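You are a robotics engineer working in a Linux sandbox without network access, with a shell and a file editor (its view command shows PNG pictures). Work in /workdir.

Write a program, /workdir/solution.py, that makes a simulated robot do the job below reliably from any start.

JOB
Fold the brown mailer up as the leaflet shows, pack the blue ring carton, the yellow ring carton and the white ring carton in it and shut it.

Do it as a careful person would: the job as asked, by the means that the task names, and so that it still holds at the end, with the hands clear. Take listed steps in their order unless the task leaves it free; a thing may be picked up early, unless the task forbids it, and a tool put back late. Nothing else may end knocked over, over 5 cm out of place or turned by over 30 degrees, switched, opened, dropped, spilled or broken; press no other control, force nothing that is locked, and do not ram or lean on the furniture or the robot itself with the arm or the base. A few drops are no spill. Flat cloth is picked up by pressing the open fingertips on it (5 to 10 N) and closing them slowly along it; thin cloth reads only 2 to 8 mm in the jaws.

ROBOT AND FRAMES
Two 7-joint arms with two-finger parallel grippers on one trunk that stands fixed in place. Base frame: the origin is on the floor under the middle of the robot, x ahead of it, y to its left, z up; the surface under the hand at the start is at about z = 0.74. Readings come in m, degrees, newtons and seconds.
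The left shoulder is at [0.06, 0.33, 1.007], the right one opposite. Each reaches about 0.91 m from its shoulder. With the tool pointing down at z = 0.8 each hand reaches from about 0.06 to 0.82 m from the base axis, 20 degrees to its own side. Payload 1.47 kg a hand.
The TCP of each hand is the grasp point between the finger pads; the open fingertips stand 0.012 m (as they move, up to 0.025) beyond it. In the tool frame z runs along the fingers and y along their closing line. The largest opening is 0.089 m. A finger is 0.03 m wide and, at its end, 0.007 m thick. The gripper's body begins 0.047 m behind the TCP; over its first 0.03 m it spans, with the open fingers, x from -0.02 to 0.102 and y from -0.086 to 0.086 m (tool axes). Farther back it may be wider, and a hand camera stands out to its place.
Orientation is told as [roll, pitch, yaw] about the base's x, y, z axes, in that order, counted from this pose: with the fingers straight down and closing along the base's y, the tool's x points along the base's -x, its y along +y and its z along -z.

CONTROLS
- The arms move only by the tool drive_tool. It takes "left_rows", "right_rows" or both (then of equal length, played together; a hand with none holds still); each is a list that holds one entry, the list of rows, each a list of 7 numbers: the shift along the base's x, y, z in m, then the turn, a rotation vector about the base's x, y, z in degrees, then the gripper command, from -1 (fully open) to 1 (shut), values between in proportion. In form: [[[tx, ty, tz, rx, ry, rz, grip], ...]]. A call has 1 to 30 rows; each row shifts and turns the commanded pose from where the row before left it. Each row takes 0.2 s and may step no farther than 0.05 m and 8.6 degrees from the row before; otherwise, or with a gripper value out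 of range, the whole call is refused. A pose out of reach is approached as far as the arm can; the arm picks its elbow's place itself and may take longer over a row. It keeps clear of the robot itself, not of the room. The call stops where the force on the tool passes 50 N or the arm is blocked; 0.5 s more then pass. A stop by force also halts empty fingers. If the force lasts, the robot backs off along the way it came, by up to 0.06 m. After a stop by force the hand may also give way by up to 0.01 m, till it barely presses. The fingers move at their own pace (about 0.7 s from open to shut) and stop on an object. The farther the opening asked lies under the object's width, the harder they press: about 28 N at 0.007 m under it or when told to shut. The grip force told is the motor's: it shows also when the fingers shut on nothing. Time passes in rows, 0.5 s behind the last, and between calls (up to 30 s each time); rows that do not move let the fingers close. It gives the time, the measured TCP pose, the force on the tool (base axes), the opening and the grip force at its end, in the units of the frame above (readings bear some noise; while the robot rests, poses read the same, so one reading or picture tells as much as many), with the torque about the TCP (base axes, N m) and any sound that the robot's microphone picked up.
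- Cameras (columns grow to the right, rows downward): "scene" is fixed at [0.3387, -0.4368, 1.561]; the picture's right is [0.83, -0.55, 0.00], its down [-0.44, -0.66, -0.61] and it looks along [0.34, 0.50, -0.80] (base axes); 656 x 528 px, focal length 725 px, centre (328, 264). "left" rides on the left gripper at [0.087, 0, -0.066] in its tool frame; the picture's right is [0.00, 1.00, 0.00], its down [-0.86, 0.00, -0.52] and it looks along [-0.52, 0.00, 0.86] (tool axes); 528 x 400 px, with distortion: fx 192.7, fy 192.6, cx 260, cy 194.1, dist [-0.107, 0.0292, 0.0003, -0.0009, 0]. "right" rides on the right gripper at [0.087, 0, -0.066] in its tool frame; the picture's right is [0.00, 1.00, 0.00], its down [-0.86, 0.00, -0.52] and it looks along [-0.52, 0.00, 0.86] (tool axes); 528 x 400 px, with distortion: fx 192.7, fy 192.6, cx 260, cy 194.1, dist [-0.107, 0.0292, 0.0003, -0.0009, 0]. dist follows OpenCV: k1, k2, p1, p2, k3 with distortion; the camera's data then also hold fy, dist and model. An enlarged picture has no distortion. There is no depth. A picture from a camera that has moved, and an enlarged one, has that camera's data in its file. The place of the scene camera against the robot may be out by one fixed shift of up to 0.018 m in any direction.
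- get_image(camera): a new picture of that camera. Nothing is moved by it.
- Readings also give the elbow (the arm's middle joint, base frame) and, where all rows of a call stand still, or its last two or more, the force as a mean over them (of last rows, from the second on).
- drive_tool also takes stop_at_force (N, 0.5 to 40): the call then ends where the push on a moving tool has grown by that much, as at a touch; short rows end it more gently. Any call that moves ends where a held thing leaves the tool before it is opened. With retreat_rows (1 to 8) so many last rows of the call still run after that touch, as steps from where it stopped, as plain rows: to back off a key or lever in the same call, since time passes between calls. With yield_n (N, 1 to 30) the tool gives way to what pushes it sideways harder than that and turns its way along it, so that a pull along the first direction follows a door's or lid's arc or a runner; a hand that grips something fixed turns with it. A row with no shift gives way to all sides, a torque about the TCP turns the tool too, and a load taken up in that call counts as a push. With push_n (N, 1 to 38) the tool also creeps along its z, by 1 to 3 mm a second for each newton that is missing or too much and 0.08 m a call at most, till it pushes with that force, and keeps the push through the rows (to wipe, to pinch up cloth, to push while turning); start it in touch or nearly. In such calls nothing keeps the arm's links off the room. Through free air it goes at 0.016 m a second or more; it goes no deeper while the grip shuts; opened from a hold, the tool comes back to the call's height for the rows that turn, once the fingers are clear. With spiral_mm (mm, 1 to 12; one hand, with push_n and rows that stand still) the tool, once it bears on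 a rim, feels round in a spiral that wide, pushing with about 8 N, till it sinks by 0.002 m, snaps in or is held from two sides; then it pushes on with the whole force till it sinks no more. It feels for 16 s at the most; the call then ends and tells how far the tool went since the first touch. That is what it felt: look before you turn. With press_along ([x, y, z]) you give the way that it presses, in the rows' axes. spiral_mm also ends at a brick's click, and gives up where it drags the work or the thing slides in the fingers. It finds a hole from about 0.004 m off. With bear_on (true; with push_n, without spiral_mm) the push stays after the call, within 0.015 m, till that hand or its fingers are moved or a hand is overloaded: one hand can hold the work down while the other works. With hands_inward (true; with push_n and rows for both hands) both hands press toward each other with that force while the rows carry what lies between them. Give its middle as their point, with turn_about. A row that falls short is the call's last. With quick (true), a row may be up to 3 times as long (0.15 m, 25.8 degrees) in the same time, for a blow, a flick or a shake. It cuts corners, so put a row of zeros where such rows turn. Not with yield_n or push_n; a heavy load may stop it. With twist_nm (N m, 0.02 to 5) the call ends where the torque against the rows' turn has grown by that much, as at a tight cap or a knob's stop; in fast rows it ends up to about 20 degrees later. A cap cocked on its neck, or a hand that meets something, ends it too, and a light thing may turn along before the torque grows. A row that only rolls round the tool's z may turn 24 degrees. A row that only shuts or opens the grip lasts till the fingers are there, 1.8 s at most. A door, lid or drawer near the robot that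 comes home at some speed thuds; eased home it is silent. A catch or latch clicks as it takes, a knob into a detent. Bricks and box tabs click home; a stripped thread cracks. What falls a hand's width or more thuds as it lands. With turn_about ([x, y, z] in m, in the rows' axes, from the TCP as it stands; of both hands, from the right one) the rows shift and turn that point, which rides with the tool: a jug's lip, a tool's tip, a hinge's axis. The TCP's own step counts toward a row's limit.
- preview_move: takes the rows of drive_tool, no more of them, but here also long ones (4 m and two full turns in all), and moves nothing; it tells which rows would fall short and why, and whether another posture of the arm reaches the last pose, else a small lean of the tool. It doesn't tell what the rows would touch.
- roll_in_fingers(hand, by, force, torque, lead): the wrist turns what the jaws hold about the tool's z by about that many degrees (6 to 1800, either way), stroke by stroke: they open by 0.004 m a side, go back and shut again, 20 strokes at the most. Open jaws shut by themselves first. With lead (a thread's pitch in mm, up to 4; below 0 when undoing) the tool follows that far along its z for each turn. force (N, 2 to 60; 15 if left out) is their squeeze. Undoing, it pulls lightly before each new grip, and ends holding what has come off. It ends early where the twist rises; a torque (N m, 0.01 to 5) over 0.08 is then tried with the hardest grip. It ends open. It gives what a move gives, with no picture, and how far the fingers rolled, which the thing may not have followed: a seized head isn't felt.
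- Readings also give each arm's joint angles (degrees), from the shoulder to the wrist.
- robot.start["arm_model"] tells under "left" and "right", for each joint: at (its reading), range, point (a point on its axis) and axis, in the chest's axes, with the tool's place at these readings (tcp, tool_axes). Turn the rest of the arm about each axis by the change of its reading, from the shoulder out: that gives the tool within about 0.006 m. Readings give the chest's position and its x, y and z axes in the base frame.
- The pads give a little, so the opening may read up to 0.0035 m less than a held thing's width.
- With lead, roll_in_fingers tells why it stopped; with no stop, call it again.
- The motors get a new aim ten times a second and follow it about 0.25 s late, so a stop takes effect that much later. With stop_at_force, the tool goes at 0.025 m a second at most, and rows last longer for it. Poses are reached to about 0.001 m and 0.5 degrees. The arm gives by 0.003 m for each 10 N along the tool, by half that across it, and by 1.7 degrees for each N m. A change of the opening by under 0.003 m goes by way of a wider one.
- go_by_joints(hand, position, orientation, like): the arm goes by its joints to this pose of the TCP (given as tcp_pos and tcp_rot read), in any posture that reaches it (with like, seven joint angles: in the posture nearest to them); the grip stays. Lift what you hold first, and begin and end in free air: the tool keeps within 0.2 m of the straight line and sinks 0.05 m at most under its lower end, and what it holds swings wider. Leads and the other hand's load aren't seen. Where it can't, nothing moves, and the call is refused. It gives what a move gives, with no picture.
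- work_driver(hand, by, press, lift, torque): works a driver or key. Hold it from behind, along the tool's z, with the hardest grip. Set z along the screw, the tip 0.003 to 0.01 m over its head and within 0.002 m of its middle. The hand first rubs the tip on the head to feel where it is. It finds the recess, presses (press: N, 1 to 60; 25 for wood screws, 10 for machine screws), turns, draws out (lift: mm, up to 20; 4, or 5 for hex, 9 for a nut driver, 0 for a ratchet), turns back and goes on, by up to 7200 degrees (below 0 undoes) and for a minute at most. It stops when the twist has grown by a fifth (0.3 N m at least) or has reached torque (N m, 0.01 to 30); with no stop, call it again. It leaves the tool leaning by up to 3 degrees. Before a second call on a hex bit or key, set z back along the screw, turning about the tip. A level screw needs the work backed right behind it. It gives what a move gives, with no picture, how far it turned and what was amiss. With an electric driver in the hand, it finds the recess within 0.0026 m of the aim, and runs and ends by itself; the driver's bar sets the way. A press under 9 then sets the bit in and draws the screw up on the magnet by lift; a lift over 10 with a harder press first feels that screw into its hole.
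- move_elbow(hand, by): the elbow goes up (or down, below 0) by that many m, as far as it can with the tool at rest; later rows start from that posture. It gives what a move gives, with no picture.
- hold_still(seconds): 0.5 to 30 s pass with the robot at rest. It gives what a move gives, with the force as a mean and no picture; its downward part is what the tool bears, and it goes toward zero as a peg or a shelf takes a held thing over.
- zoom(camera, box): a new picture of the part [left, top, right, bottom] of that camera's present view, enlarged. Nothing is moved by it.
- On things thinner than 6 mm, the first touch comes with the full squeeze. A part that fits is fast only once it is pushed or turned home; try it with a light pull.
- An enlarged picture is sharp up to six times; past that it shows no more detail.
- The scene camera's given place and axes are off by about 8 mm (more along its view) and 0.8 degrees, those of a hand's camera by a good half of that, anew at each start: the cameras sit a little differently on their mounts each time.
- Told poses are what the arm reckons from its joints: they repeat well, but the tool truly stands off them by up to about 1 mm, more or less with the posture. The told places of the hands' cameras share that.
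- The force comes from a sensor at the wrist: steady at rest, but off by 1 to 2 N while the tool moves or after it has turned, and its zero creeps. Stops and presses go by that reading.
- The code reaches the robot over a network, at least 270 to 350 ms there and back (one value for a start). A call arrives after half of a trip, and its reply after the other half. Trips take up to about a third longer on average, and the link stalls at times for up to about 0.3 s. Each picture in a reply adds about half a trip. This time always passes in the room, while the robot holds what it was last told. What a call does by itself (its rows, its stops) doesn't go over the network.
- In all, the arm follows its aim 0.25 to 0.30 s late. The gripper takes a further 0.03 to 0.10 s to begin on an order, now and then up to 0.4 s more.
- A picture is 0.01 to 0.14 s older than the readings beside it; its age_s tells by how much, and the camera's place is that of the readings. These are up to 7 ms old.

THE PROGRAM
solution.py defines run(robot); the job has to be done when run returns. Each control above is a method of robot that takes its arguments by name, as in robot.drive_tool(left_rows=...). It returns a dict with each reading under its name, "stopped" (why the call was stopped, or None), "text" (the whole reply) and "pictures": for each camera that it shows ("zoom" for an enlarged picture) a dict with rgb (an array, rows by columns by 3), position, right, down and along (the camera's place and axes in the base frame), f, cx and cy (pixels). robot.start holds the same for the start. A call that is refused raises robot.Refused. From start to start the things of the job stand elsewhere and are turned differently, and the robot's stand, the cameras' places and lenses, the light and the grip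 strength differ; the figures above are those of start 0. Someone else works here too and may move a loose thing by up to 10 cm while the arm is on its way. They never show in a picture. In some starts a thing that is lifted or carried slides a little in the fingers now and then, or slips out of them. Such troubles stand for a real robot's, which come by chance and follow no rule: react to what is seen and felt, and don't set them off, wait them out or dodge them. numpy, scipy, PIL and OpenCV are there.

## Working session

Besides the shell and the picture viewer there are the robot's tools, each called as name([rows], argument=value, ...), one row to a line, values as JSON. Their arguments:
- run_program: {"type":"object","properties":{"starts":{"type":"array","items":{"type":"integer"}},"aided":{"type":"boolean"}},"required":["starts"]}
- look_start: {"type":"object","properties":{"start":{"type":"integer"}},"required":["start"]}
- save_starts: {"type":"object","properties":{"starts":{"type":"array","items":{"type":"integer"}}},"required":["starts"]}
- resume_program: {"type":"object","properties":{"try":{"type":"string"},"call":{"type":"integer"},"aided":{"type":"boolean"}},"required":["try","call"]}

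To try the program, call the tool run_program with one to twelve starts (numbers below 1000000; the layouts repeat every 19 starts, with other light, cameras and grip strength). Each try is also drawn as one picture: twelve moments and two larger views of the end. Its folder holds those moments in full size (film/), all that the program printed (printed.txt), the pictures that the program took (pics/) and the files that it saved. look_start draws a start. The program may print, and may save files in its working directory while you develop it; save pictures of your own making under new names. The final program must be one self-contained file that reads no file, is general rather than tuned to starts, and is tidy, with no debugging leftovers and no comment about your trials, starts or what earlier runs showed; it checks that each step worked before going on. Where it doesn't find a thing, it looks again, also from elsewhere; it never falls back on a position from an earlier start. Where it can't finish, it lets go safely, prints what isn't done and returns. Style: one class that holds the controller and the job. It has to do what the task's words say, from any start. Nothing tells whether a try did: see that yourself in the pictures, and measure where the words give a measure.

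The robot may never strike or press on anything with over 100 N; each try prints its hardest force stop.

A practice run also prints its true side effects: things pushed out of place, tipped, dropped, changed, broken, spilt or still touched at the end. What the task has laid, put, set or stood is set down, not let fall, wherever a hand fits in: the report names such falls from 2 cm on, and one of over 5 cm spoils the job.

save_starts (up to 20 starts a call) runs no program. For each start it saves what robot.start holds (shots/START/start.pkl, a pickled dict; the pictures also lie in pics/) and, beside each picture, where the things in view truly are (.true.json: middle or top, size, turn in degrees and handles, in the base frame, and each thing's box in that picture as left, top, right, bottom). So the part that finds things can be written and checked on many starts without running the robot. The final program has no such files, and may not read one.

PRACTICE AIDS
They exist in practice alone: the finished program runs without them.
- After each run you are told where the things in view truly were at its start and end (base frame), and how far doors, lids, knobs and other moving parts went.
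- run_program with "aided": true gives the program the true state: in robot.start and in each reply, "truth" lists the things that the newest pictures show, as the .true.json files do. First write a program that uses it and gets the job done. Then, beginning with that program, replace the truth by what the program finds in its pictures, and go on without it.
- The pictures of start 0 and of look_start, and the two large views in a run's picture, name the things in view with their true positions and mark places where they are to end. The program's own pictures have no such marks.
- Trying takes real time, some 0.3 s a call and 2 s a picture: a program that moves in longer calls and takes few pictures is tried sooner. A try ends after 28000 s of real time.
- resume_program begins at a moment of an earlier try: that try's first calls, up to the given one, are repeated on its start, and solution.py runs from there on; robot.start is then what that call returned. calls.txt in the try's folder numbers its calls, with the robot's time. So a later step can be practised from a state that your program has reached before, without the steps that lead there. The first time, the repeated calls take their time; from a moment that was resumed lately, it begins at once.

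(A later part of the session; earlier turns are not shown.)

```bash
cd /workdir/dev && cat p/fold.py p/lid.py p/tail.py
```

```text
    # ---- Sliding the blank ----

    def cage(self, hold, place, slack, height):
        """Poses with each hand's fingers in a notch of the blank; hold gives the notches and the hands' yaws against it."""
        return {hand: np.r_[placed([*notch + slack * np.sign(notch), height + 1.2], place, self.table),
                            place[2] + yaw, polar(11 * np.sign(notch[0]), place[2] + 90), 0]
                for hand, notch, yaw in zip(HANDS, *hold)}

    def cage_fits(self, hold, place):
        poses = self.cage(hold, place, 0, 0)
        across = poses["left"] - poses["right"]
        nearest = self.edge + 4 - 9 * abs(np.cos(np.radians(place[2])))
        return across[1] > 0.55 * abs(across[0]) and all(
            pose[0] > nearest and in_reach(hand, pose) and 5 < spin(hand, pose) < 250 for hand, pose in poses.items())

    def plan_stroke(self, goal):
        """The hold that takes the blank farthest toward goal, and the places on its way."""
        middles = [place + np.r_[polar(50, place[2]), 0] for place in (self.place, goal)]
        if abs(self.place[2]) > 65:
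            middles.insert(1, np.r_[self.edge + 175, np.sign(self.place[2]) * np.array([-60, 55])])
        way = [middle - np.r_[polar(50, middle[2]), 0] for start, end in zip(middles, middles[1:])
               for middle in np.linspace(start, end, int(np.linalg.norm((end - start) * (1, 1, 3.5)) / 4.5) + 2)]
        holds = itertools.product([*NOTCH_PAIRS, *NOTCH_PAIRS[:, ::-1]], itertools.product((0, 180, -180, 360), (0, -180, 180, -360)))
        strokes = [(hold, list(itertools.takewhile(lambda place: self.cage_fits(hold, place), way))) for hold in holds]
        return max(strokes, key=lambda stroke: len(stroke[1]))

    def slide_blank(self):
        """Bring the blank square before the robot, with its front wall hanging over the table's edge."""
        goal = np.array([self.edge + 84, self.work_y, 0])
        for _ in range(8):
            if (abs(self.place - goal) < (4, 12, 2.5)).all():
                return
            hold, way = self.plan_stroke(goal + np.sign(goal - self.place) * (3, 0, 0))
            if not way:
                break
            self.travel(self.cage(hold, way[0], 7, 70), height=70)
            self.locate()
            if (abs(wrap(self.place - way[0])) > (8, 8, 3)).any():
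                continue
            way[0] = way[0] + wrap(self.place - way[0])
            self.travel(self.cage(hold, way[0], 7, 8), height=35)
            self.settle()
            self.move(self.cage(hold, way[0], 7, 0), step=4)
            stages = [(way[0], 7), (way[0], 7), (way[0], 4), *((place, 0.7) for place in way), (way[-1], 5)]
            self.move({hand: [self.cage(hold, *stage, 0)[hand] for stage in stages] for hand in HANDS}, step=7, push_n=3)
            self.move(self.cage(hold, way[-1], 7, 70))
            self.settle()
            self.place = way[-1]
            self.locate()
        raise RuntimeError("the blank did not get to its place")

    # ---- Back and front walls ----

    def behind_lid(self, angle):
        y, z = polar(125, angle) + polar(np.interp(angle, (15, 90), (26, 15)), angle - 90) + (57.4, 1.5)
        return self.pose((100, y, z), np.interp(angle, (60, 120), (-90, -180)), (np.interp(angle, (60, 120), (62, 50)), 0))

    def on_back_wall(self, angle, x=75, radius=45):
        y, z = polar(radius, angle) + polar(5.5, angle - 90) + (57.4, 1.5)
        return self.pose((x, y, z), -180, (40, 0), at=(-12, 5, -4))

    def under_front_wall(self, angle):
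        y, z = polar(51, angle) + polar(1.5, angle - 90) + (57.4, 1.5)
        lean, depth = np.interp(angle, (40, 100), (-20, -10)), np.interp(angle, (0, 100), (24, 18))
        return self.pose((65, -y, z), -180, (5, lean), at=(16, 0, -depth))

    def on_front_wall(self, angle):
        y, z = polar(45, angle) + polar(1.5, angle - 90) + (57.4, 1.5)
        return self.pose((65, -y, z), -180, (5, -10), at=(15.5, 0, -1))

    def overbend(self, on_wall, angles):
        """Push a wall far past upright, so that it springs back to nearly upright."""
        for angle in angles:
            self.move({"right": on_wall(angle)}, step=3)
            if np.linalg.norm(self.force("right")) > 28:
                break

    def raise_back_wall(self):
        """Tip the blank over the table's edge, get under the lid, hold the base down and swing the lid up."""
        self.side = 1
        self.slide_blank()
        self.firm = side_wall(-1) + side_wall(1)
        self.travel({"left": self.pose((-25, -106, 12), 0, (-10, 0), at=(-14, 0, 0)),
                     "right": self.pose((150, 180, 19), -90, (62, 0))}, height=60)
        self.shift("left", (0, 0, -20), step=2.5, rest=2)
        self.move({"right": self.pose((100, 180, 19), -90, (62, 0))}, step=15)
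        self.shift("left", (0, 0, 20), step=3)
        self.travel({"left": self.pose((-15, -35, 23), 0, (0, -30), OPEN, at=(14, 0, 0))}, height=45)
        self.press("left", 20)
        self.move({"right": [self.behind_lid(angle) for angle in range(20, 121, 5)]}, step=11)
        self.move({"right": [self.on_back_wall(120, x, radius) for x, radius in ((85, 95), (75, 62), (75, 45))]}, step=10)
        self.overbend(self.on_back_wall, (150, 155, 160, 165, 170))
        away = [self.pose(point, -180, (45, 0)) for point in ((80, 70, 45), (100, 140, 45), (190, 140, 60))]
        self.move({"right": [self.on_back_wall(angle) for angle in (150, 135, 120)] + away}, step=12)
        self.let_go("left")
        self.confirm({("back", 0): (70, 50), ("lid", 0): (0, -30)})

    def raise_front_wall(self):
        """Hold the base down and lift the wall from below the table's edge."""
        self.travel({"left": self.pose((-50, 2, 9), 0, (0, -6), OPEN, at=(14, 0, 0))}, height=70)
        self.press("left", 6)
        self.travel({"right": self.pose((65, -135, 60), -180, (5, -10))}, height=60)
        self.move({"right": [self.pose(point, -180, (5, -20)) for point in ((65, -134, 8), (65, -121, -27))]}, step=12)
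        self.move({"right": [self.under_front_wall(angle) for angle in range(0, 101, 10)]}, step=5)
        self.overbend(self.on_front_wall, (120, 140, 146))
        self.move({"right": [self.on_front_wall(angle) for angle in (135, 120, 100, 80, 60)]}, step=12)
        self.shift("right", self.along((0, -15, 40)))
        self.let_go("left")
        self.confirm({("front", 0): (70, 50)})

    # ---- Ears ----

    def hold_front_wall(self):
        self.travel({self.holder: self.pose((-55, -66, 24), 270, (-10, 0), 50)}, height=75)
        self.move({self.holder: self.pose((-55, -57.4, 24), 270, (-10, 0), CARD)}, step=3)
        self.pinch(self.holder, "front wall")
        self.shift(self.holder, (0, 0, -2.5), rest=1)

    def keep_handy(self):
        """While the front wall stands free, pull the mailer by it to where both hands work well, if it isn't there."""
        if self.folds.get(("front", 0), 0) < 50 or self.folds["lid", 0] > 15:
            return
        x, y, turn = self.place
        if not max(self.edge + 62, 420) < x < max(self.edge + 90, 575) or abs(y - self.work_y) > 35 or abs(turn) > 10:
            self.hold_front_wall()
            self.place = np.array([max(self.edge + 72, 450), self.work_y, 0])
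            self.move({self.holder: [above(self.aim[self.holder], 2.5), self.pose((-55, -57.4, 24), 270, (-10, 0))]}, step=8)
            self.let_go(self.holder)
            self.inspect()

    def on_ear(self, end, angle, radius=36):
        """Behind the back (end 1) or front (end -1) ear, which is bent by this angle."""
        x, y = polar(radius, angle) + polar(1.5, angle - 90)
        lean = (np.interp(angle, (30, 120), (28, 5)), np.interp(angle, (50, 140), (0, -27))) if end > 0 else (5, 0)
        return self.pose((92.6 + x, end * (59 - y + 6.5 * np.cos(np.radians(angle))), 27), -270, lean, at=(-15, 0, -2))

    def fold_ears(self, side):
        self.side = side
        self.hold_front_wall()
        for end, bend in ((1, 174), (-1, 153)):
            start = self.offset(self.on_ear(end, 0, 33), (0, end * 38, 0))
            self.travel({self.worker: self.offset(start, (20, 0, 50))}, height=65)
            self.move({self.worker: start}, step=20)
            self.move({self.worker: [self.on_ear(end, angle) for angle in np.linspace(0, bend, 12)]}, step=10)
            way = [self.on_ear(end, angle) for angle in (140, 110, 80, 50)]
            self.move({self.worker: way + [above(self.on_ear(end, 30, 75), 50)]}, step=20)
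        self.let_go(self.holder)
        self.confirm({("back ear", side): (80, 55), ("front ear", side): (80, 55)})

    # ---- Side walls ----

    def hold_side_wall(self, y, z, lean):
        self.travel({self.holder: self.pose((-97, y, z), 0, (0, lean), 36)}, height=80)
        self.move({self.holder: self.pose((-92.4, y, z), 0, (0, lean), 5.5)}, step=2, rest=3)
        if self.opening(self.holder) < 7:
            raise RuntimeError("the fingers missed the side wall")
        self.shift(self.holder, (0, 0, -1))

    def on_side_wall(self, x, z, lean=0, opening=60):
        """The back edge of the inner fingertip at (x, z)."""
        return self.pose((x, -3, z), 0, (lean, 0), opening, at=(0, opening / 2 + 6.5, 0))

    def under_side_wall(self, angle):
        x, z = polar(110, angle) + (104.3, -np.interp(angle, (20, 90), (26, 20)))
        return self.on_side_wall(x, z, np.interp(angle, (20, 45), (0, 10)))

    def over_side_wall(self, angle):
        x, z = polar(np.interp(angle, (0, 90), (40, 49)), 90 + angle) + polar(np.interp(angle, (0, 90), (1.5, 5)), angle)
        return self.on_side_wall(95.8 + x, 56.5 + z, 10)

    def astride_side_wall(self, angle):
        x, z = polar(np.interp(angle, (100, 150), (40, 46)), 90 + angle) + polar(1.5, angle)
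        x, z = x + 89, z + np.interp(angle, (160, 180), (56.5, 59))
        lean = np.interp(angle, (110, 160), (10, 0))
        opening = (np.interp(angle, (100, 130), (108, 97.3)) - x) / np.cos(np.radians(lean))
        return self.pose((x, -3, z), 0, (lean, 0), opening, at=(0, opening / 2, 0))

    def lift_side_wall(self):
        """Tip the mailer with the holding hand, get a finger under the flat side wall and push it upright."""
        self.firm = side_wall(-self.side) + [("base", 0), ("front", 0)] * (self.side > 0)
        level = self.aim[self.holder]
        tilted = [above(self.turned(level, (-95.8, 0, 0), (0, -1, 0), tilt), tilt / 3) for tilt in range(8)]
        self.travel({self.worker: self.on_side_wall(228, 5)}, height=70)
        self.move({self.holder: tilted[1::2]}, rest=1)
        self.move({self.worker: self.on_side_wall(212, 8)}, step=5)
        self.move({self.worker: [self.under_side_wall(angle) for angle in range(20, 91, 5)], self.holder: tilted[6::-1]}, step=12)

    def square_walls(self):
        """Pull the front and back walls upright by their ears, then hold them so by the ears of the other side."""
        worker, holder = self.worker, self.holder
        self.travel({worker: self.pose((98, 6, 30), opening=30)}, height=120)
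        self.move({worker: self.pose((92.6, 6, 30), opening=CARD)}, step=2)
        self.pinch(worker, "ears")
        self.shift(worker, self.along((0, -3, -29)), step=4, rest=2)
        self.hold_height(worker, self.table + 5.5)
        self.grip(holder, 30)
        self.travel({holder: self.pose((2, -2, 9), 270, (-12, 0), 7, at=(-14, 0, 0))}, height=70)
        self.press(holder, 6, 26)
        self.hold_height(worker, self.table + 5.5)
        relief = 3.3 if self.force(worker)[2] > 14 else 1.5
        self.move({worker: above(self.measured(worker), relief)}, step=4, rest=1)
        self.hold_height(worker, self.aim[worker][2])
        self.let_go(holder)
        self.travel({holder: self.pose((-97, 2, 18), opening=30)}, height=80)
        self.move({holder: self.pose((-92.6, 2, 18), opening=10)}, step=2)
        self.press(holder, 15)
        self.pinch(holder, "ears")

    def roll_side_wall(self):
        """Roll the upright wall's inner half over the ears, squeeze it down and seat it."""
        hand, self.clicks = self.worker, 0
        self.move({hand: [self.over_side_wall(angle) for angle in range(10, 91, 10)]}, step=10)
        self.move({hand: [self.astride_side_wall(angle) for angle in (100, 110, 120, 130, 140, 150, 158, 166, 173, 180)]}, step=3)
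        self.grip(hand, 0, rest=2)
        for _ in range(TRIES):
            if self.opening(hand) > 11:
                self.move({hand: [self.pose((92.4, -3, 16), 0, (lean, 0)) for lean in (4, 8, 4, 0, -3, 0)]}, rest=2)
        if not 7 < self.opening(hand) < 11:
            raise RuntimeError("the inner wall did not go down")
        self.seat_side_wall()
        self.folds.update({**BOXED, ("top", self.side): 90})
        self.firm += side_wall(self.side) + [("base", 0)]
        self.confirm({("outer", self.side): (90, 70), ("inner", self.side): (90, 70)})

    def seat_side_wall(self):
        """With the fingers astride the rolled wall, press it down with the palm, last with the other hand's grip eased."""
        hand = self.worker
        leaning, seating = self.pose((92.4, 10, 34), 0, (0, -35), 12), self.pose((92.4, 28, 23), 0, (0, -35), 9.5)
        self.grip(hand, 12)
        for push in (24, 28, 32):
            self.move({hand: [leaning, seating]}, step=6)
            self.press(hand, 8, push)
            self.move({hand: seating}, step=6)
            if self.clicks >= 2:
                break
        self.grip(self.holder, 12)
        self.press(hand, 8, 30)
        self.move({hand: [seating, np.r_[leaning[:6], 30], self.pose((92.4, -3, 24), opening=30)]}, step=10)
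        self.let_go(*HANDS)

    def latch_side_wall(self):
        if not self.clicks:
            self.travel({self.worker: self.pose((92.4, -3, 24), opening=30)}, height=80)
            self.seat_side_wall()
            self.inspect()
        if not self.clicks:
            raise RuntimeError("the tabs were not heard to click")

    def make_first_side_wall(self):
        self.side = -1
        self.hold_front_wall()
        self.lift_side_wall()
        away = [self.on_side_wall(215, 60), self.on_side_wall(215, 120)]
        self.move({self.worker: [self.under_side_wall(angle) for angle in (75, 60, 45)] + away})
        self.square_walls()
        self.grip(self.worker, 10)
        self.travel({self.worker: self.pose((130, -3, 110), opening=60)}, height=110)
        if self.seen_fold(self.look([self.worker]), ("front", 0), {**self.folds, **BOXED}) < 80:
            raise RuntimeError("the front wall sprang back")
        self.travel({self.worker: self.on_side_wall(222, 20, 10)}, height=110)
        self.move({self.worker: [self.under_side_wall(angle) for angle in range(30, 91, 5)]}, step=12)
        self.roll_side_wall()

    def make_second_side_wall(self):
        self.side = 1
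        self.hold_side_wall(-3, 26, 0)
        self.lift_side_wall()
        self.roll_side_wall()

    # ---- Lid ----

    def on_lid(self, pose):
        """A pose made for an upright lid, leaned back with the open lid."""
        return self.turned(pose, (0, 60, 56.8), (-1, 0, 0), 17)

    def astride_flap(self, bend, opening=0, back=0):
        x, z = polar(back, 30) + (48, 193)
        return self.on_lid(self.turned(self.pose((x, 60, z), -270, (52, 0), opening), (0, 60, 168.3), (1, 0, 0), bend))

    def bend_flap(self):
        self.side = -1
        self.hold_side_wall(-28, 35, -12)
        self.travel({"left": self.astride_flap(0, 60, 65)}, height=200)
        self.move({"left": self.astride_flap(0, 60)}, step=20)
        self.pinch("left", "flap")
        self.move({"left": [self.astride_flap(bend) for bend in np.linspace(7, 105, 15)]}, step=10)
        self.move({"left": [self.astride_flap(bend) for bend in np.linspace(98, 56, 7)]}, step=10)
        self.grip("left", 30)
        self.move({"left": [self.astride_flap(56, 30, 65), self.pose((150, -10, 200), -270, (30, 0), 30)]})
        self.let_go("right")
        self.confirm({("lid", 0): (-15, -30), ("flap", 0): (55, 30)})

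    def astride_wing(self, bend, opening=0, back=0):
        x, z = polar(back, 45) + (115, 123)
        return self.on_lid(self.turned(self.pose((x, 60, z), -90, (45, 0), opening), (84.4, 60, 0), (0, 0, -1), bend))

    def on_wing(self, x, forward, opening=42):
        """The inner corner of the front finger's pad at this offset from the wing's crease."""
        return self.on_lid(self.pose((84.4 + x, 60 - forward, 118), -90, (50, 0), opening, at=(15, -opening / 2, 0)))

    def fold_wing(self, side):
        """Twist the wing forward, then squeeze it flat against the lid, from where it springs back to square."""
        self.side = side
        hand = self.worker
        self.hold_side_wall(-28, 35, -12)
        self.travel({hand: self.astride_wing(0, 46, 55)}, height=150)
        self.move({hand: self.astride_wing(0, 46)}, step=20)
        self.pinch(hand, "wing")
        self.move({hand: [self.astride_wing(bend) for bend in np.linspace(7, 84, 12)]}, step=10)
        self.move({hand: [self.astride_wing(bend) for bend in np.linspace(77, 42, 6)]}, step=10)
        self.grip(hand, 26)
        self.move({hand: [self.astride_wing(42, 26, 50), self.on_wing(56, 24), self.on_wing(42, 8)]}, step=20)
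        self.move({hand: [self.on_wing(28, 20), self.on_wing(16, 25), self.on_wing(0, 24)]}, step=8)
        self.move({hand: [self.on_wing(-12, 24, 32), self.on_wing(-22, 21, 26), self.on_wing(-28, 15, 18)]}, step=6)
        self.move({hand: self.on_wing(-28, 6, 7)}, step=4, rest=1)
        self.move({hand: [self.on_wing(-26, 20, 34), self.on_wing(0, 30), self.on_wing(45, 30)]}, step=15)
        self.let_go(self.holder)
        self.confirm({("lid", 0): (-15, -30), ("wing", side): (90, 70)})

    def over_box(self, y, z, lean, opening):
        """The middle of the front fingertip at (y, z), with the jaws closing from front to back."""
        pose = self.pose((22, y, z), -90, (12, 0), opening, at=(-12, -opening / 2 - 3.2, -1.5))
        return self.turned(pose, (0, y, z), (1, 0, 0), lean)

    def on_flap(self, gape, bend, opening=30):
        """The front fingertip on the outside of the flap, with the lid open by gape and the flap bent by bend."""
        slope = gape - bend
        y, z = polar(111.5, gape) + polar(np.interp(slope, (-85, 50), (26, 33)), slope) + polar(5, slope + 90)
        return self.over_box(np.interp(bend, (75, 95), (56.5, 61)) - y, 56.8 + z, np.interp(slope, (-10, 40), (15, 0)), opening)

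    def behind_box(self, *point):
        return self.pose(point, 180, (-14, 10), 80, at=(-16, 0, -4))

    def shut_lid(self):
        """Lead the lid down by its flap and tuck that behind the front wall, while the other hand backs the box."""
        self.side = -1
        self.travel({"right": self.behind_box(-215, 85, 50)}, height=90)
        self.travel({"left": self.offset(self.on_flap(120, 55), (150, 0, 0))})
        self.move({"left": self.on_flap(120, 55)}, step=20)
        self.move({"left": [self.on_flap(gape, np.interp(gape, (80, 105), (72, 55))) for gape in (*range(110, 49, -10), 42)]}, step=10)
        self.folds["lid", 0] = 25
        self.move({"right": [self.behind_box(-10, 85, 40), self.behind_box(-10, 61, 40)]}, step=25)
        for stage in ((39, 85, 40), (37, 96, 50), (34, 106, 60), (26, 106, 70), (18, 104, 70)):
            self.move({"left": self.on_flap(*stage)}, step=4)
        for stage in ((-54, 63, 3, 66), (-72, 62, 3, 86), (-72, 48, 8, 86), (-64, 44, 9, 66)):
            self.move({"left": self.over_box(*stage)}, step=4)
        self.let_go(*HANDS)
        self.folds.update({("flap", 0): 90})
        self.confirm({("lid", 0): (90, 75)})
        self.travel({"left": self.pose((0, -36, 80))}, height=80)
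        self.shift("left", (0, 0, -27), step=2, stop_at_force=10, rest=2)
        self.shift("left", (0, 0, 30), step=5)
        self.confirm({("lid", 0): (90, 85)})


def run(robot):
    Packer(robot).work()
```

```bash
cd /workdir/dev && cat p/carry.py p/dbg.py; cat rep.py res.py mk.sh fin.sh m_real.py two.sh
```

```text
    # ---- Cartons ----

    def obstacles(self, colour):
        """Points on the mailer and on the cartons other than this one."""
        mailer = np.vstack([points for kind in (beads, dots) for points, _ in folded(self.folds, kind).values()])
        others = [placed(beads(top_corners(carton.size)), carton.place, self.table) for name, carton in self.cartons.items() if name != colour]
        return np.vstack([placed(mailer, self.place, self.table), *others])

    def grasp(self, hand, colour):
        """The freest pose that grips a carton; by choice across its width, upright, and with the camera not behind it."""
        carton, obstacles, grasps = self.cartons[colour], self.obstacles(colour), []
        outward = bearing(hand, carton.place)
        middle = outward + SIGNS[hand] * 98
        for (turn, width), spare, back in itertools.product(zip((0, 90), carton.size), (26, 12), (12, 0, -12)):
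            yaw = middle + wrap(carton.place[2] + turn - middle, 180)
            inward = polar(-np.sign(np.cos(np.radians(yaw - outward))), yaw)
            poses = [np.r_[carton.place[:2] - polar(back, yaw), self.table + 12, yaw, lean * inward, width + spare] for lean in (0, 15, 30)]
            grasps += [(pose, width) for pose in poses if in_reach(hand, above(pose, FREE_HEIGHT))][:1]
        if not grasps:
            raise RuntimeError("the carton is out of reach")
        return min(grasps, key=lambda grasp: (hits(grasp[0], obstacles), abs(grasp[0][3]) > 145))

    def approach(self, colour):
        """Bring the nearer hand over a carton and look at it from there."""
        for _ in range(TRIES):
            hand = "left" if self.cartons[colour].place[1] > self.work_y else "right"
            self.travel({hand: np.r_[above(self.grasp(hand, colour)[0], 90)[:6], OPEN]})
            carton = self.find_carton(colour, self.lookouts([hand]))
            if np.linalg.norm(carton.place[:2] - self.aim[hand][:2]) < 40:
                return hand
            self.travel({hand: self.home(hand, self.aim[hand][3])})
        raise RuntimeError("the carton doesn't stay where it was seen")

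    def pick(self, hand, colour):
        grasp, width = self.grasp(hand, colour)
        self.travel({hand: grasp}, height=75 if abs(grasp[3] - self.aim[hand][3]) < 60 else FREE_HEIGHT)
        self.grip(hand, width - 8, rest=2)
        if not self.holds(hand) or min(abs(self.opening(hand) - side + 1) for side in self.cartons[colour].size) > 4:
            self.grip(hand, grasp[6])
            raise RuntimeError("the fingers don't hold the carton by its sides")
        self.load = hand, colour

    def set_down(self, hand, colour, spot):
        """Lower the carried carton till it touches, let it go and see where it lies."""
        if self.holds(hand):
            self.shift(hand, (0, 0, self.table + 8 - self.aim[hand][2]), step=3.5, stop_at_force=3)
        if not self.holds(hand):
            raise RuntimeError("the carton slipped out of the fingers")
        if self.aim[hand][2] > self.table + 34:
            raise RuntimeError("the carton met something on its way down")
        self.load = None
        self.cartons[colour].place[:2] = spot
        self.grip(hand, self.opening(hand) + 7, rest=1)
        self.shift(hand, (0, 0, 90))
        self.find_carton(colour, self.lookouts([hand]))

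    def parking_spot(self, hand, colour):
        """A free spot at the table's edge, beside the work area."""
        for offset in range(380, 600, 15):
            spot = np.array([self.edge + 65, self.work_y + SIGNS[hand] * offset])
            if np.linalg.norm(self.obstacles(colour)[:, :2] - spot, axis=1).min() > 58:
                return spot
        raise RuntimeError("there is no free spot for the carton")

    def park(self, hand, colour):
        """Carry the carton low to the table's edge, along that to a free spot, and set it down."""
        height = self.table + (86 if self.folds else 50)
        spot, lifted = self.parking_spot(hand, colour), at_least(self.aim[hand], height)
        yaw = SIGNS[hand] * (35 if self.opening(hand) > 50 else 90)
        turn = rotation([0, 0, 1], yaw - lifted[3])[:2, :2]
        over = np.r_[spot - polar(12, yaw), height, yaw, turn @ lifted[4:6], lifted[6]]
        lane = lifted[1] if self.folds else min(lifted[1], self.work_y + 180)
        self.move({hand: [lifted, np.r_[lifted[0] - 20, lane, lifted[2:]], np.r_[over[0], lane, lifted[2], over[3:]], over]}, step=25)
        self.set_down(hand, colour, spot)
        self.travel({hand: self.home(hand, self.aim[hand][3])})

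    def in_the_way(self, colour):
        x, y, _ = self.cartons[colour].place
        return abs(y - self.work_y) < 345 or x > self.edge + 200

    def clear_away(self, colour):
        if self.in_the_way(colour):
            self.pick(self.approach(colour), colour)
            self.park(*self.load)
        if self.in_the_way(colour):
            raise RuntimeError("the carton still lies in the way")

    def seated(self, colour):
        place = self.cartons[colour].place
        offset = rotation([0, 0, 1], -self.place[2])[:2, :2] @ (place[:2] - self.pose((*CARTON_SEATS[colour], 0))[:2])
        return abs(offset).max() < 9 and abs(wrap(place[2] - self.place[2], 180)) < 12

    def lay_in(self, hand, colour):
        """Carry the carton low to the mailer's side, ahead of the lid, lift it over the wall and set it on its seat."""
        (x, y), lane = CARTON_SEATS[colour], np.clip(self.place[1] - self.aim[hand][1], -200, 200)
        height = 86 if abs(lane) < 200 else 50
        lifted, expected = at_least(self.aim[hand], self.table + height), self.place

        def over(x, y, z=86):
            return self.pose((x, y - 12, z), opening=lifted[6])

        beside = over(lane, 0, height)
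        front = min(lifted[0], beside[0])
        way = [lifted, np.r_[front, lifted[1:]], np.r_[front, beside[1:]], beside, over(lane, 0), over(np.clip(lane, -48, 48), 0)]
        self.move({hand: [*way, over(x, y)]}, step=25)
        self.locate()
        if abs(self.place - expected).max() > 15:
            raise RuntimeError("the mailer has moved")
        self.travel({hand: over(x, y)}, height=80)
        self.set_down(hand, colour, self.pose((x, y, 0))[:2])

    def pack(self, colour):
        """Lay a carton on its seat in the mailer; one that can only be gripped awkwardly is first parked."""
        self.side = 1
        hand = self.approach(colour)
        self.pick(hand, colour)
        offset = self.cartons[colour].place[:2] - self.aim[hand][:2] - polar(12, self.aim[hand][3])
        if self.opening(hand) > 50 or np.linalg.norm([*offset, *self.aim[hand][4:6]]) > 5:
            self.park(*self.load)
            self.pick(self.approach(colour), colour)
        self.lay_in(*self.load)
        self.inspect()
        if not self.seated(colour):
            raise RuntimeError("the carton doesn't lie on its seat in the mailer")
        if all(map(self.seated, CARTON_SEATS)):
            self.work_y = 0

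import sys,pickle,traceback,time
SH={'front wall':'F','back wall':'B','lid':'lid','tuck flap':'tuck'}; KEY={'front wall':('front',0),'back wall':('back',0),'lid':('lid',0),'tuck flap':('flap',0)}
for sd,sg in (('left',-1),('right',1)):
    for a,b_,c in (('front ear','fe','front ear'),('back ear','be','back ear'),('outer wall','o','outer'),('wall top','t','top'),('inner wall','i','inner'),('lid wing','w','wing')):
        SH[sd+' '+a]=sd[0].upper()+b_; KEY[sd+' '+a]=(c,sg)
fm=lambda v,d=0:'('+' '.join(f'{x:.{d}f}' for x in v)+')'
class Dbg(Packer):
    CHEAT=False
    def __init__(s,real):
        s.log=open('log.txt','w'); s.fake=type(real).__name__=='Sim'; s.shown={}; s.T={}; s.n=0; s.nl=0; s.heard=''; rec=open('rec.txt','w')
        def note(r):
            t=r.get('truth') or []
            s.T.update({x['name']:x for x in (t['things'] if isinstance(t,dict) else t)})
            if r.get('heard'): s.heard+=f" [{r['heard']}]"
            if r.get('stopped'): s.heard+=f" <{r['stopped'][8:90]}>"
            if 'left_tcp_pos' in r: print(repr([[list(map(float,r[h+x])) for x in ('_tcp_pos','_tcp_rot','_joint angles')] for h in HANDS]),file=rec,flush=True)
            return r
        class W:
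            Refused=real.Refused; start=real.start
            def __getattr__(w,n):
                def f(**k):
                    r=getattr(real,n)(**k); s.n+=1; return note(r)
                return f
        note(real.start)
        if 'left_tcp_pos' not in real.start: W.start=W().hold_still(seconds=0.5)
        if not all(h in W.start.get('pictures',{}) for h in HANDS): W.start={**W.start,'pictures':{h:{'rgb':np.full((9,9,3),99,np.uint8)} for h in HANDS}}
        Packer.__init__(s,W()); s.real=real
    def true_place(s,name='brown mailer'):
        m=s.T.get(name); return m and np.array([m['centre'][0]*1000,m['centre'][1]*1000,wrap(m['yaw']+90)])
    def true_folds(s): return {v:s.T['brown mailer '+k]['now'] for k,v in KEY.items() if 'brown mailer '+k in s.T}
    def out(s,*a): print(*a,file=s.log,flush=True)
    def say(s,tag,hs=HANDS):
        pl=np.zeros(3) if s.place is None else s.place; M=rotation([0,0,1],pl[2]-90); o=np.r_[pl[:2],s.table]
        t=f"{s.n} {tag} t{s.reading['time_s']:.0f} "
        for h in HANDS:
            if h in hs or np.linalg.norm(s.force(h))>8: t+=h[0].upper()+fm((s.measured(h)[:3]-o)@M)+'f'+fm(s.force(h)@M)+(f"w{s.opening(h):.1f} " if 1<s.opening(h)<88 else ' ')
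        m=s.T.get('brown mailer')
        if m:
            u='M'+fm((np.array(m['centre'])*1000-o)@M)+f"{wrap(s.true_place()[2]-pl[2]):.0f}/{m['tilt']:.0f} "
            if u!=s.shown.get('M'): t+=u; s.shown['M']=u
        for k,v in SH.items():
            if 'brown mailer '+k in s.T:
                a=s.T['brown mailer '+k]['now']
                if abs(a-s.shown.get(v,0))>0.9: t+=f'{v}={a:.0f} '; s.shown[v]=a
        for c in CARTON_SEATS:
            m=s.T.get(c+' ring carton')
            if m:
                u=np.r_[np.array(m['centre'])*1000,m['yaw']+90,m['tilt']]
                if abs(u-s.shown.get(c,0)).max()>2.5: t+=c[0]+fm(u)+' '; s.shown[c]=u
        if s.fake and s.real.notes: t+=' !'+' '.join(f'{k}={v:.0f}' for k,v in s.real.notes.items()); s.real.notes={}
        s.out(t.replace('-0 ','0 ').replace('-0)','0)')+s.heard); s.heard=''
    def where(s):
        f=sys._getframe(2); n=[]
        while f and f.f_code.co_name not in ('attempt','main'):
            if f.f_code.co_name!='move': n.append((f.f_code.co_name,f.f_lineno-f.f_code.co_firstlineno))
            f=f.f_back
        small=('shift','grip','pinch','press','travel','overbend','let_go','inspect','set_down','lookouts')
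        i=next((i for i,x in enumerate(n) if x[0] not in small),len(n)-1)
        return (f'{n[i][0]}+{n[i][1]}'+(':'+n[i-1][0] if i else '')) if n else 'main'
    def move(s,ways,*a,**k):
        try: return Packer.move(s,ways,*a,**k)
        finally: s.say(s.where(),ways)
    def state(s):
        r=lambda v:None if v is None else np.round(v,3).tolist()
        return dict(aim={h:r(v) for h,v in s.aim.items()},camera_error={h:r(v) for h,v in s.camera_error.items()},cast={h:r(v) for h,v in s.cast.items()},table=s.table,edge=r(s.edge),work_y=r(s.work_y),place=r(s.place),folds=s.folds,firm=s.firm,cartons={c:(r(v.place),v.size) for c,v in s.cartons.items()},side=s.side)
    def restore(s,d):
        s.__dict__.update(d); s.place=np.array(s.place); s.aim={h:np.array(v) for h,v in s.aim.items()}; s.camera_error={h:np.array(v) for h,v in s.camera_error.items()}
        s.cartons={c:SimpleNamespace(place=np.array(p),size=z) for c,(p,z) in s.cartons.items()}
    def attempt(s,words,*a):
        print(repr((words,s.n,s.state())),file=open('states.txt','a')); s.out('==',words,s.n); return Packer.attempt(s,words,*a)
    def let_go_safely(s):
        s.out('TROUBLE',str(sys.exc_info()[1])[:200])
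        if not s.fake: s.robot.get_image(camera='scene')
        Packer.let_go_safely(s)
    def look(s,hands=HANDS):
        if s.fake: return [None]
        P={h:s.robot.get_image(camera=h)['pictures'][h] for h in hands}
        pickle.dump(dict(pics={h:{**p,'rgb':cv2.imencode('.png',p['rgb'])[1]} for h,p in P.items()},state=s.state(),reading={k:v for k,v in s.reading.items() if k.endswith(('_pos','_rot','width'))},T=s.T,where=s.where()),open(f'look{s.n:03d}.pkl','wb'))
        return [s.view_of(h,p) for h,p in P.items()]
    def fit_mailer(s,views,place,calibrate=()):
        if s.fake: return s.true_place()+s.noise(),1
        p,q=Packer.fit_mailer(s,views,place,calibrate); t=s.true_place()
        s.out('  fit',fm(p,1),f'q{q:.2f}','' if t is None else 'err'+fm(wrap(p-t),1),*(fm(s.camera_error[h],1) for h in calibrate))
        if s.CHEAT and not calibrate and (q<0.7 or (abs(wrap(p-t))>(3,3,2)).any()): s.out('  CHEAT place'); return t,1
        return p,q
    def noise(s): return 0
    def seen_fold(s,views,name,folds):
        t=s.true_folds().get(name)
        if s.fake: return t
        a=Packer.seen_fold(s,views,name,folds); s.out('  fold',name,a,'true',t)
        return t if s.CHEAT and t is not None else a
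    def seen_carton(s,views,c):
        t=s.true_place(c+' ring carton'); tr=SimpleNamespace(place=t,size=CARTON_LIES[0])
        if s.fake: return tr
        f=Packer.seen_carton(s,views,c); e=None if t is None or not f else np.r_[(f.place-t)[:2],wrap((f.place-t)[2],180)]
        s.out('  carton',c,f and f'{fm(f.place)} {f.size} {f.score:.2f}','' if e is None else 'err'+fm(e,1))
        if s.CHEAT and t is not None and (not f or abs(e).max()>8 or f.size!=tr.size): s.out('  CHEAT carton'); return tr
        return f
    def table_edge(s,v):
        e=s.real.edge*1000 if s.fake else Packer.table_edge(s,v); s.out('  edge',e); return e
    def search_mailer(s,*a): return s.true_place() if s.fake else Packer.search_mailer(s,*a)
    def main(s): s.work()
def run(robot):
    s=Dev(robot)
    try: s.main()
    except Exception as e: s.out('EXC',[(f.name,f.lineno) for f in traceback.extract_tb(e.__traceback__)[1:]],repr(e)[:300])
    s.say('END'); s.out('FOLDS',{SH[k]:round(s.T['brown mailer '+k]['now']) for k in SH if 'brown mailer '+k in s.T})
    return s
def rep(f,*pairs):
    f='/workdir/dev/p/'+f+'.py'; s=open(f).read()
    for a,b in zip(pairs[::2],pairs[1::2]):
        assert s.count(a)==1,(s.count(a),a); s=s.replace(a,b)
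    open(f,'w').write(s)
def cut(f,a,b,new):
    f='/workdir/dev/p/'+f+'.py'; s=open(f).read(); i=s.index(a); j=s.index(b,i) if b else len(s); open(f,'w').write(s[:i]+new+s[j:])
"""res.py RUN START WORDS [LASTWORDS] -> builds dev solution that resumes there"""
import sys,subprocess
from numpy import array
import numpy as np
run,n,words=sys.argv[1:4]; last=sys.argv[4] if len(sys.argv)>4 else 'shut the lid'
for l in open(f'/workdir/runs/{run}_start{n}/states.txt'):
    w,call,st=eval(l)
    if words in w: break
else: sys.exit('no such step')
extra=sys.stdin.read() if not sys.stdin.isatty() else ''
src=f'''class Dev(Dbg):
    CHEAT=False
    def main(s):
        s.restore({st!r}); s.work()
    def steps(s):
        S=Packer.steps(s); i=next(i for i,x in enumerate(S) if {words!r} in x[0]); j=next(i for i,x in enumerate(S) if {last!r} in x[0]); return S[i:j+1]
{extra}'''
subprocess.run(['/workdir/dev/mk.sh'],input=src.encode()); print(w,'call',call)
#!/bin/bash
# dev build: stdin = class Dev(Dbg)
cd /workdir/dev/p; (cat head.py job.py move.py see.py carry.py fold.py lid.py dbg.py; cat) > /workdir/solution.py
#!/bin/bash
cd /workdir/dev/p; cat head.py job.py move.py see.py carry.py fold.py lid.py tail.py > ${1:-/workdir/solution.py}
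class Dev(Dbg):
    CHEAT=False
#!/bin/bash
# stand-in on pairs of starts
cd /workdir/dev; export OMP_NUM_THREADS=1 OPENBLAS_NUM_THREADS=1
for n in "$@"; do rm -f /tmp/o$n/log.txt /tmp/o$n/states.txt; done
echo "$@" | tr ' ' '\n' | xargs -P2 -I{} sh -c 'python off.py {} >/tmp/a{} 2>&1'
for n in "$@"; do echo "--- $n"; tail -1 /tmp/a$n | cut -c1-150; grep -E 'REACH|TROUBLE|EXC|NEAR|keep_handy\+8' /tmp/o$n/log.txt | cut -c1-190 | head -${H:-8}; done
```

```bash
cd /workdir/dev && cat p/see.py; awk '/== raise the front wall/{f=1} f{print; n++} n>32{exit}' ../runs/043_start103/log.txt | cut -c1-200
```

```text
    # ---- Seeing ----

    def view_of(self, hand, picture):
        view = make_view(picture, self.cast[hand])
        view.hand, view.error = hand, self.camera_error[hand]
        pose = self.measured(hand)
        palm = project(view, tcp_of(pose) + tool_axes(pose) @ (27, 0, -44))
        view.hidden[max(int(palm[1]), 0):] = True
        other = self.measured(HANDS[hand == "left"])
        for low, high in hand_boxes(other[6]):
            points = other[:3] + np.array(list(itertools.product(*np.linspace(low, high, 5).T))) @ tool_axes(other).T
            points = points[(points - view.position) @ view.axes[:, 2] > 20]
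            if len(points):
                view.hidden |= cv2.fillConvexPoly(np.uint8(view.hidden), cv2.convexHull(np.int32(project(view, points))), 1) > 0
        view.brown[view.hidden] = 0
        return view

    def look(self, hands=HANDS):
        return [self.view_of(hand, self.robot.get_image(camera=hand)["pictures"][hand]) for hand in hands]

    def lookouts(self, hands=HANDS):
        """Views from where the hands are, then from further spots high over the table."""
        yield self.look(hands)
        for x, apart, yaw in ((430, 170, 10), (480, 330, 30), (600, 250, 180)):
            high = {hand: np.r_[min(pose[0], 560), pose[1], self.table + 250, pose[3:]] for hand, pose in self.aim.items()}
            aside = {"left": max(high["left"][1], 220), "right": min(high["right"][1], -120)}
            self.move({hand: [pose, np.r_[pose[0], aside[hand], pose[2:]]] for hand, pose in high.items()})
            for hand, sign in SIGNS.items():
                self.swing(hand, sign * 180)
                self.move({hand: np.r_[x, 50 + sign * apart, self.table + 250, self.aim[hand][3:]]})
                self.swing(hand, sign * yaw)
            yield self.look()

    def top_view(self, view, xs, ys, height=0):
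        """The colours of a level grid above the table; NaN where the camera can't see it."""
        pixels = project(view, np.stack(np.broadcast_arrays(xs[:, None], ys, self.table + height), -1))
        return np.where(sample(view.hidden, pixels, 1)[..., None] > 0, np.nan, sample(view.rgb, pixels, np.nan))

    def table_edge(self, views):
        """The x at which the coloured floor gives way to the grey table, if that is in view."""
        xs, ys = np.arange(150.0, 650), np.arange(-300.0, 500, 5)
        votes = 0
        for view in views:
            tint = np.log(self.top_view(view, xs, ys)).std(2)
            votes = votes + np.nan_to_num(np.clip(tint[:-6], 0.04, 0.14) - np.clip(tint[6:], 0.04, 0.14)).sum(1)
        return xs[3 + votes.argmax()] if votes.max() > 1 else None

    def search_mailer(self, views, middle, spans):
        """The place at which the mailer's panels lie most fully on brown."""
        points = np.vstack([points for points, _ in folded(self.folds, dots).values()])

        def score(places):
            return sum(sample(view.brown, project(view, placed(points, places, self.table))).mean(1) for view in views)

        return search(score, middle, spans, (22, 22, 10))[0]

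    def fit_mailer(self, views, place, calibrate=()):
        """Fit the outlines of the mailer's firm panels to the views, and with them the named hands' cameras.

        Gives the place and the share of the outlines that fits.
        """
        shape = folded(self.folds)
        values = np.r_[place, np.zeros(6 * len(calibrate))]
        doubt = np.tile((0.2, 0.2, 0.2, 2, 2, 2), len(calibrate))

        def misfits(values):
            for hand, error in zip(calibrate, values[3:].reshape(-1, 6)):
                self.camera_error[hand][:] = error
            return np.concatenate([(project(view, placed(points, values[:3], self.table)) * normals).sum(1) - borders
                                   for view, (points, normals, borders, _) in zip(views, matches)])

        for reach in (14, 10, 6, 4, 3):
            matches = [match_edges(view, shape, self.firm, values[:3], self.table, reach) for view in views]
            if sum(len(match[0]) for match in matches) < 25:
                return place, 0
            values = least_squares(lambda v: np.r_[misfits(v), v[3:] * doubt], values, loss="cauchy", f_scale=reach / 4).x
        return np.r_[values[:2], wrap(values[2])], (abs(misfits(values)) < 2).sum() / sum(match[3] for match in matches)

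    def locate(self):
        """Find the mailer anew, at or near its last place; gives the views that show it."""
        for views in self.lookouts():
            place, share = self.fit_mailer(views, self.place)
            if share < 0.8:
                shifts = itertools.product((0, -80, 80), (0, -80, 80), (0,))
                guesses = [place, *(self.search_mailer(views, self.place + shift, (45, 45, 40)) for shift in shifts)]
                place, share = max((self.fit_mailer(views, guess) for guess in guesses), key=lambda fit: fit[1])
            if share >= 0.6:
                self.place = place
                return views
        raise RuntimeError("the mailer is not to be seen as it should be")

    def inspect(self):
        """Stand back with both hands and look at the mailer."""
        self.travel({hand: self.home(hand, pose[3] if abs(pose[3]) > 150 else 0) for hand, pose in self.aim.items()}, height=85)
        self.settle()
        return self.locate()

    def seen_fold(self, views, name, folds):
        """The angle of one of the folds at which the mailer covers the brown in the views best."""
        def agreement(angle):
            outlines = [placed(outline, self.place, self.table) for outline, _ in folded({**folds, name: angle}).values()]
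            return sum((view.brown * silhouette(view, outlines)).sum() for view in views) - abs(angle - folds[name])

        return max(range(-30, 121, 5), key=agreement)

    def confirm(self, expected):
        """Look whether the creases are bent as expected, each given as (usual angle, least angle)."""
        self.folds.update({name: usual for name, (usual, _) in expected.items()})
        views = self.inspect()
        for name in expected:
            self.folds[name] = self.seen_fold(views, name, self.folds)
        for name, (_, least) in expected.items():
            if self.folds[name] < least:
                raise RuntimeError(f"the {name[0]} stands at only {self.folds[name]} degrees")

    def carton_spots(self, view, colour):
        """Middles of carton-sized patches of this colour on the table."""
        xs, ys = self.edge + np.arange(0.0, 460, 3), np.arange(-620.0, 680, 3)
        top = np.nan_to_num(self.top_view(view, xs, ys, 20), nan=0.9)
        ground = cv2.medianBlur(np.clip(100 * top[..., 1], 1, 255).astype(np.uint8), 51) / 100
        mask = cv2.morphologyEx(np.uint8(tone(top, colour, ground) > 0.5), cv2.MORPH_CLOSE, np.ones((17, 17), np.uint8))
        _, _, stats, middles = cv2.connectedComponentsWithStats(mask)
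        spots = [(xs[0], ys[0]) + 3 * middle[::-1] for middle, stat in zip(middles, stats) if stat[4] > 80 and max(stat[2:4]) < 50]
        labels = self.carton_spots(view, "blue") + self.carton_spots(view, "yellow") if colour == "white" else []
        return [spot for spot in spots if all(np.linalg.norm(spot - label) > 35 for label in labels)]

    def fit_carton(self, view, colour, spot):
        """The carton that shows best near this spot: its place, its size as it lies, and how clearly it shows."""
        ring = np.array([(*spot + polar(65, angle), self.table) for angle in range(0, 360, 10)])
        ground = np.percentile(sample(view.rgb[..., 1], project(view, ring), 0.5), 65)
        tones = np.maximum(tone(view.rgb, colour, ground), tone(view.rgb, "white", ground))
        tones, fits = cv2.morphologyEx(tones, cv2.MORPH_CLOSE, np.ones((7, 7), np.uint8)), []
        sides = 0.2 if colour == "white" else 1
        for size in CARTON_LIES:
            place, score = search(lambda places: carton_score(view, tones, sides, size, places, self.table),
                                  (*spot, 0), (18, 18, 90), (3, 3, 7.5))
            fits.append(SimpleNamespace(place=place, size=size, score=score - 0.08 * CARTON_LIES.index(size)))
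        return max(fits, key=lambda fit: fit.score)

    def seen_carton(self, views, colour):
        """The likeliest carton of this colour in the views, if any."""
        known = [self.cartons[colour].place[:2]] if colour in self.cartons else []
        fits = [self.fit_carton(view, colour, spot) for view in views for spot in self.carton_spots(view, colour) + known]
        return max((fit for fit in fits if fit.score > 0.45), default=None,
                   key=lambda fit: fit.score - np.linalg.norm(fit.place[:2] - [*known, self.place[:2]][0]) / 2000)

    def find_carton(self, colour, lookouts):
        for views in lookouts:
            carton = self.seen_carton(views, colour)
            if carton:
                self.cartons[colour] = carton
                return carton
        raise RuntimeError(f"the {colour} carton is not to be seen")

    def survey(self):
        """Find the table's edge, the blank and the cartons, and learn from the blank how the cameras sit."""
        for far in self.lookouts():
            self.edge = self.table_edge(far)
            if self.edge:
                guess = self.search_mailer(far, (self.edge + 200, 0, 0), (200, 350, 180))
                self.place, share = self.fit_mailer(far, guess, calibrate=HANDS)
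                if share > 0.7:
                    break
        else:
            raise RuntimeError("no flat blank is to be seen on the table")
        middle, near = placed((0, 50, FREE_HEIGHT + 20), self.place, self.table), []
        for yaw in (210, 30):
            for hand, sign in SIGNS.items():
                self.swing(hand, sign * yaw)
            self.move({hand: np.r_[middle + (-20, sign * 150, 0), sign * yaw, 0, 0, 0] for hand, sign in SIGNS.items()}, rest=1)
            near += self.look()
        self.place, share = self.fit_mailer(far + near, self.place, calibrate=HANDS)
        if share < 0.85:
            raise RuntimeError("the views of the blank don't agree")
        self.edge = self.table_edge(far + near)
        ys = [self.find_carton(colour, itertools.chain([far + near], self.lookouts())).place[1] for colour in CARTON_SEATS]
        self.work_y = np.clip((min(ys) + max(ys)) / 2, 0, 90)
== raise the front wall 109
110 raise_front_wall+2:travel t255 L(-50 17 70)f(-1 -1 -1) M(1 0 1)-1/0 
111 raise_front_wall+2:travel t258 L(-50 16 10)f(0 0 0) 
112 raise_front_wall+3:press t260 L(-50 17 4)f(-1 -1 15) 
113 raise_front_wall+3:press t262 L(-50 17 4)f(-2 -3 18) 
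114 raise_front_wall+4:travel t265 L(-49 17 4)f(-2 -3 18) R(66 -135 60)f(1 -1 -1) 
115 raise_front_wall+5 t268 L(-49 17 4)f(-2 -3 18) R(65 -120 -27)f(1 -1 -1) 
116 raise_front_wall+6 t273 L(-52 19 1)f(-1 3 12) R(66 -65 29)f(4 -6 -2) M(-2 32 1)17/0 F=43 B=76 Lfe=1 
117 raise_front_wall+7:overbend t275 L(-52 19 1)f(-1 4 12) R(66 -53 34)f(3 -4 -4) M(-3 36 1)19/0 F=51 
118 raise_front_wall+7:overbend t277 L(-52 19 1)f(-2 4 12) R(66 -40 27)f(4 -5 0) M(-7 43 1)23/0 
119 raise_front_wall+7:overbend t278 L(-52 19 1)f(-2 4 12) R(66 -37 24)f(3 -5 0) M(-8 44 1)24/0 
120 raise_front_wall+8 t281 L(-52 19 1)f(-2 3 12) R(65 -96 36)f(1 -1 -1) F=26 
121 raise_front_wall+9:shift t282 L(-52 19 1)f(-2 3 12) R(65 -110 76)f(1 -1 -1) 
122 raise_front_wall+10:let_go t284 L(-51 20 3)f(0 -1 3) M(-7 44 1)24/0 
123 raise_front_wall+10:let_go t285 L(-51 21 3)f(0 -1 3) 
125 raise_front_wall+10:let_go t288 L(-53 16 81)f(0 0 0) M(-8 44 1)24/0  <in row 3 (left hand): the held thing left the tool; the commanded pose is now the >
125 raise_front_wall+10:let_go t288 L(-53 16 81)f(0 0 0) 
126 confirm+3:inspect t291 L(-201 -28 151)f(-1 0 0) R(202 -36 154)f(1 -1 -1) 
  fit (542.4 -4.9 2.8) q0.20 err(-63.6 -29.9 -23.2)
  fit (542.3 -4.6 3.0) q0.21 err(-63.7 -29.6 -23.0)
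  fit (607.0 25.2 26.5) q0.97 err(1.0 0.2 0.5)
  fit (607.0 25.2 26.5) q0.97 err(1.0 0.2 0.5)
  fit (607.0 25.2 26.5) q0.97 err(1.0 0.2 0.5)
  fit (565.4 64.6 27.2) q0.00 err(-40.6 39.6 1.2)
  fit (565.4 16.4 -4.0) q0.00 err(-40.6 -8.6 -30.0)
  fit (565.4 64.0 27.2) q0.00 err(-40.6 39.0 1.2)
  fit (607.0 25.2 26.5) q0.97 err(1.0 0.2 0.5)
  fit (607.0 25.2 26.5) q0.97 err(1.0 0.2 0.5)
  fit (607.0 25.2 26.5) q0.97 err(1.0 0.2 0.5)
  fold ('front', 0) 25 true 25.9
TROUBLE the front stands at only 25 degrees
130 <lambda>+0:let_go t295 L(-205 16 152)f(-1 0 0) R(157 -162 155)f(0 -1 -1) M(0 -1 1)-1/0 
131 <lambda>+0:let_go t297 L(-205 16 152)f(0 0 0) R(156 -162 156)f(0 -1 -1)w30.0 
```

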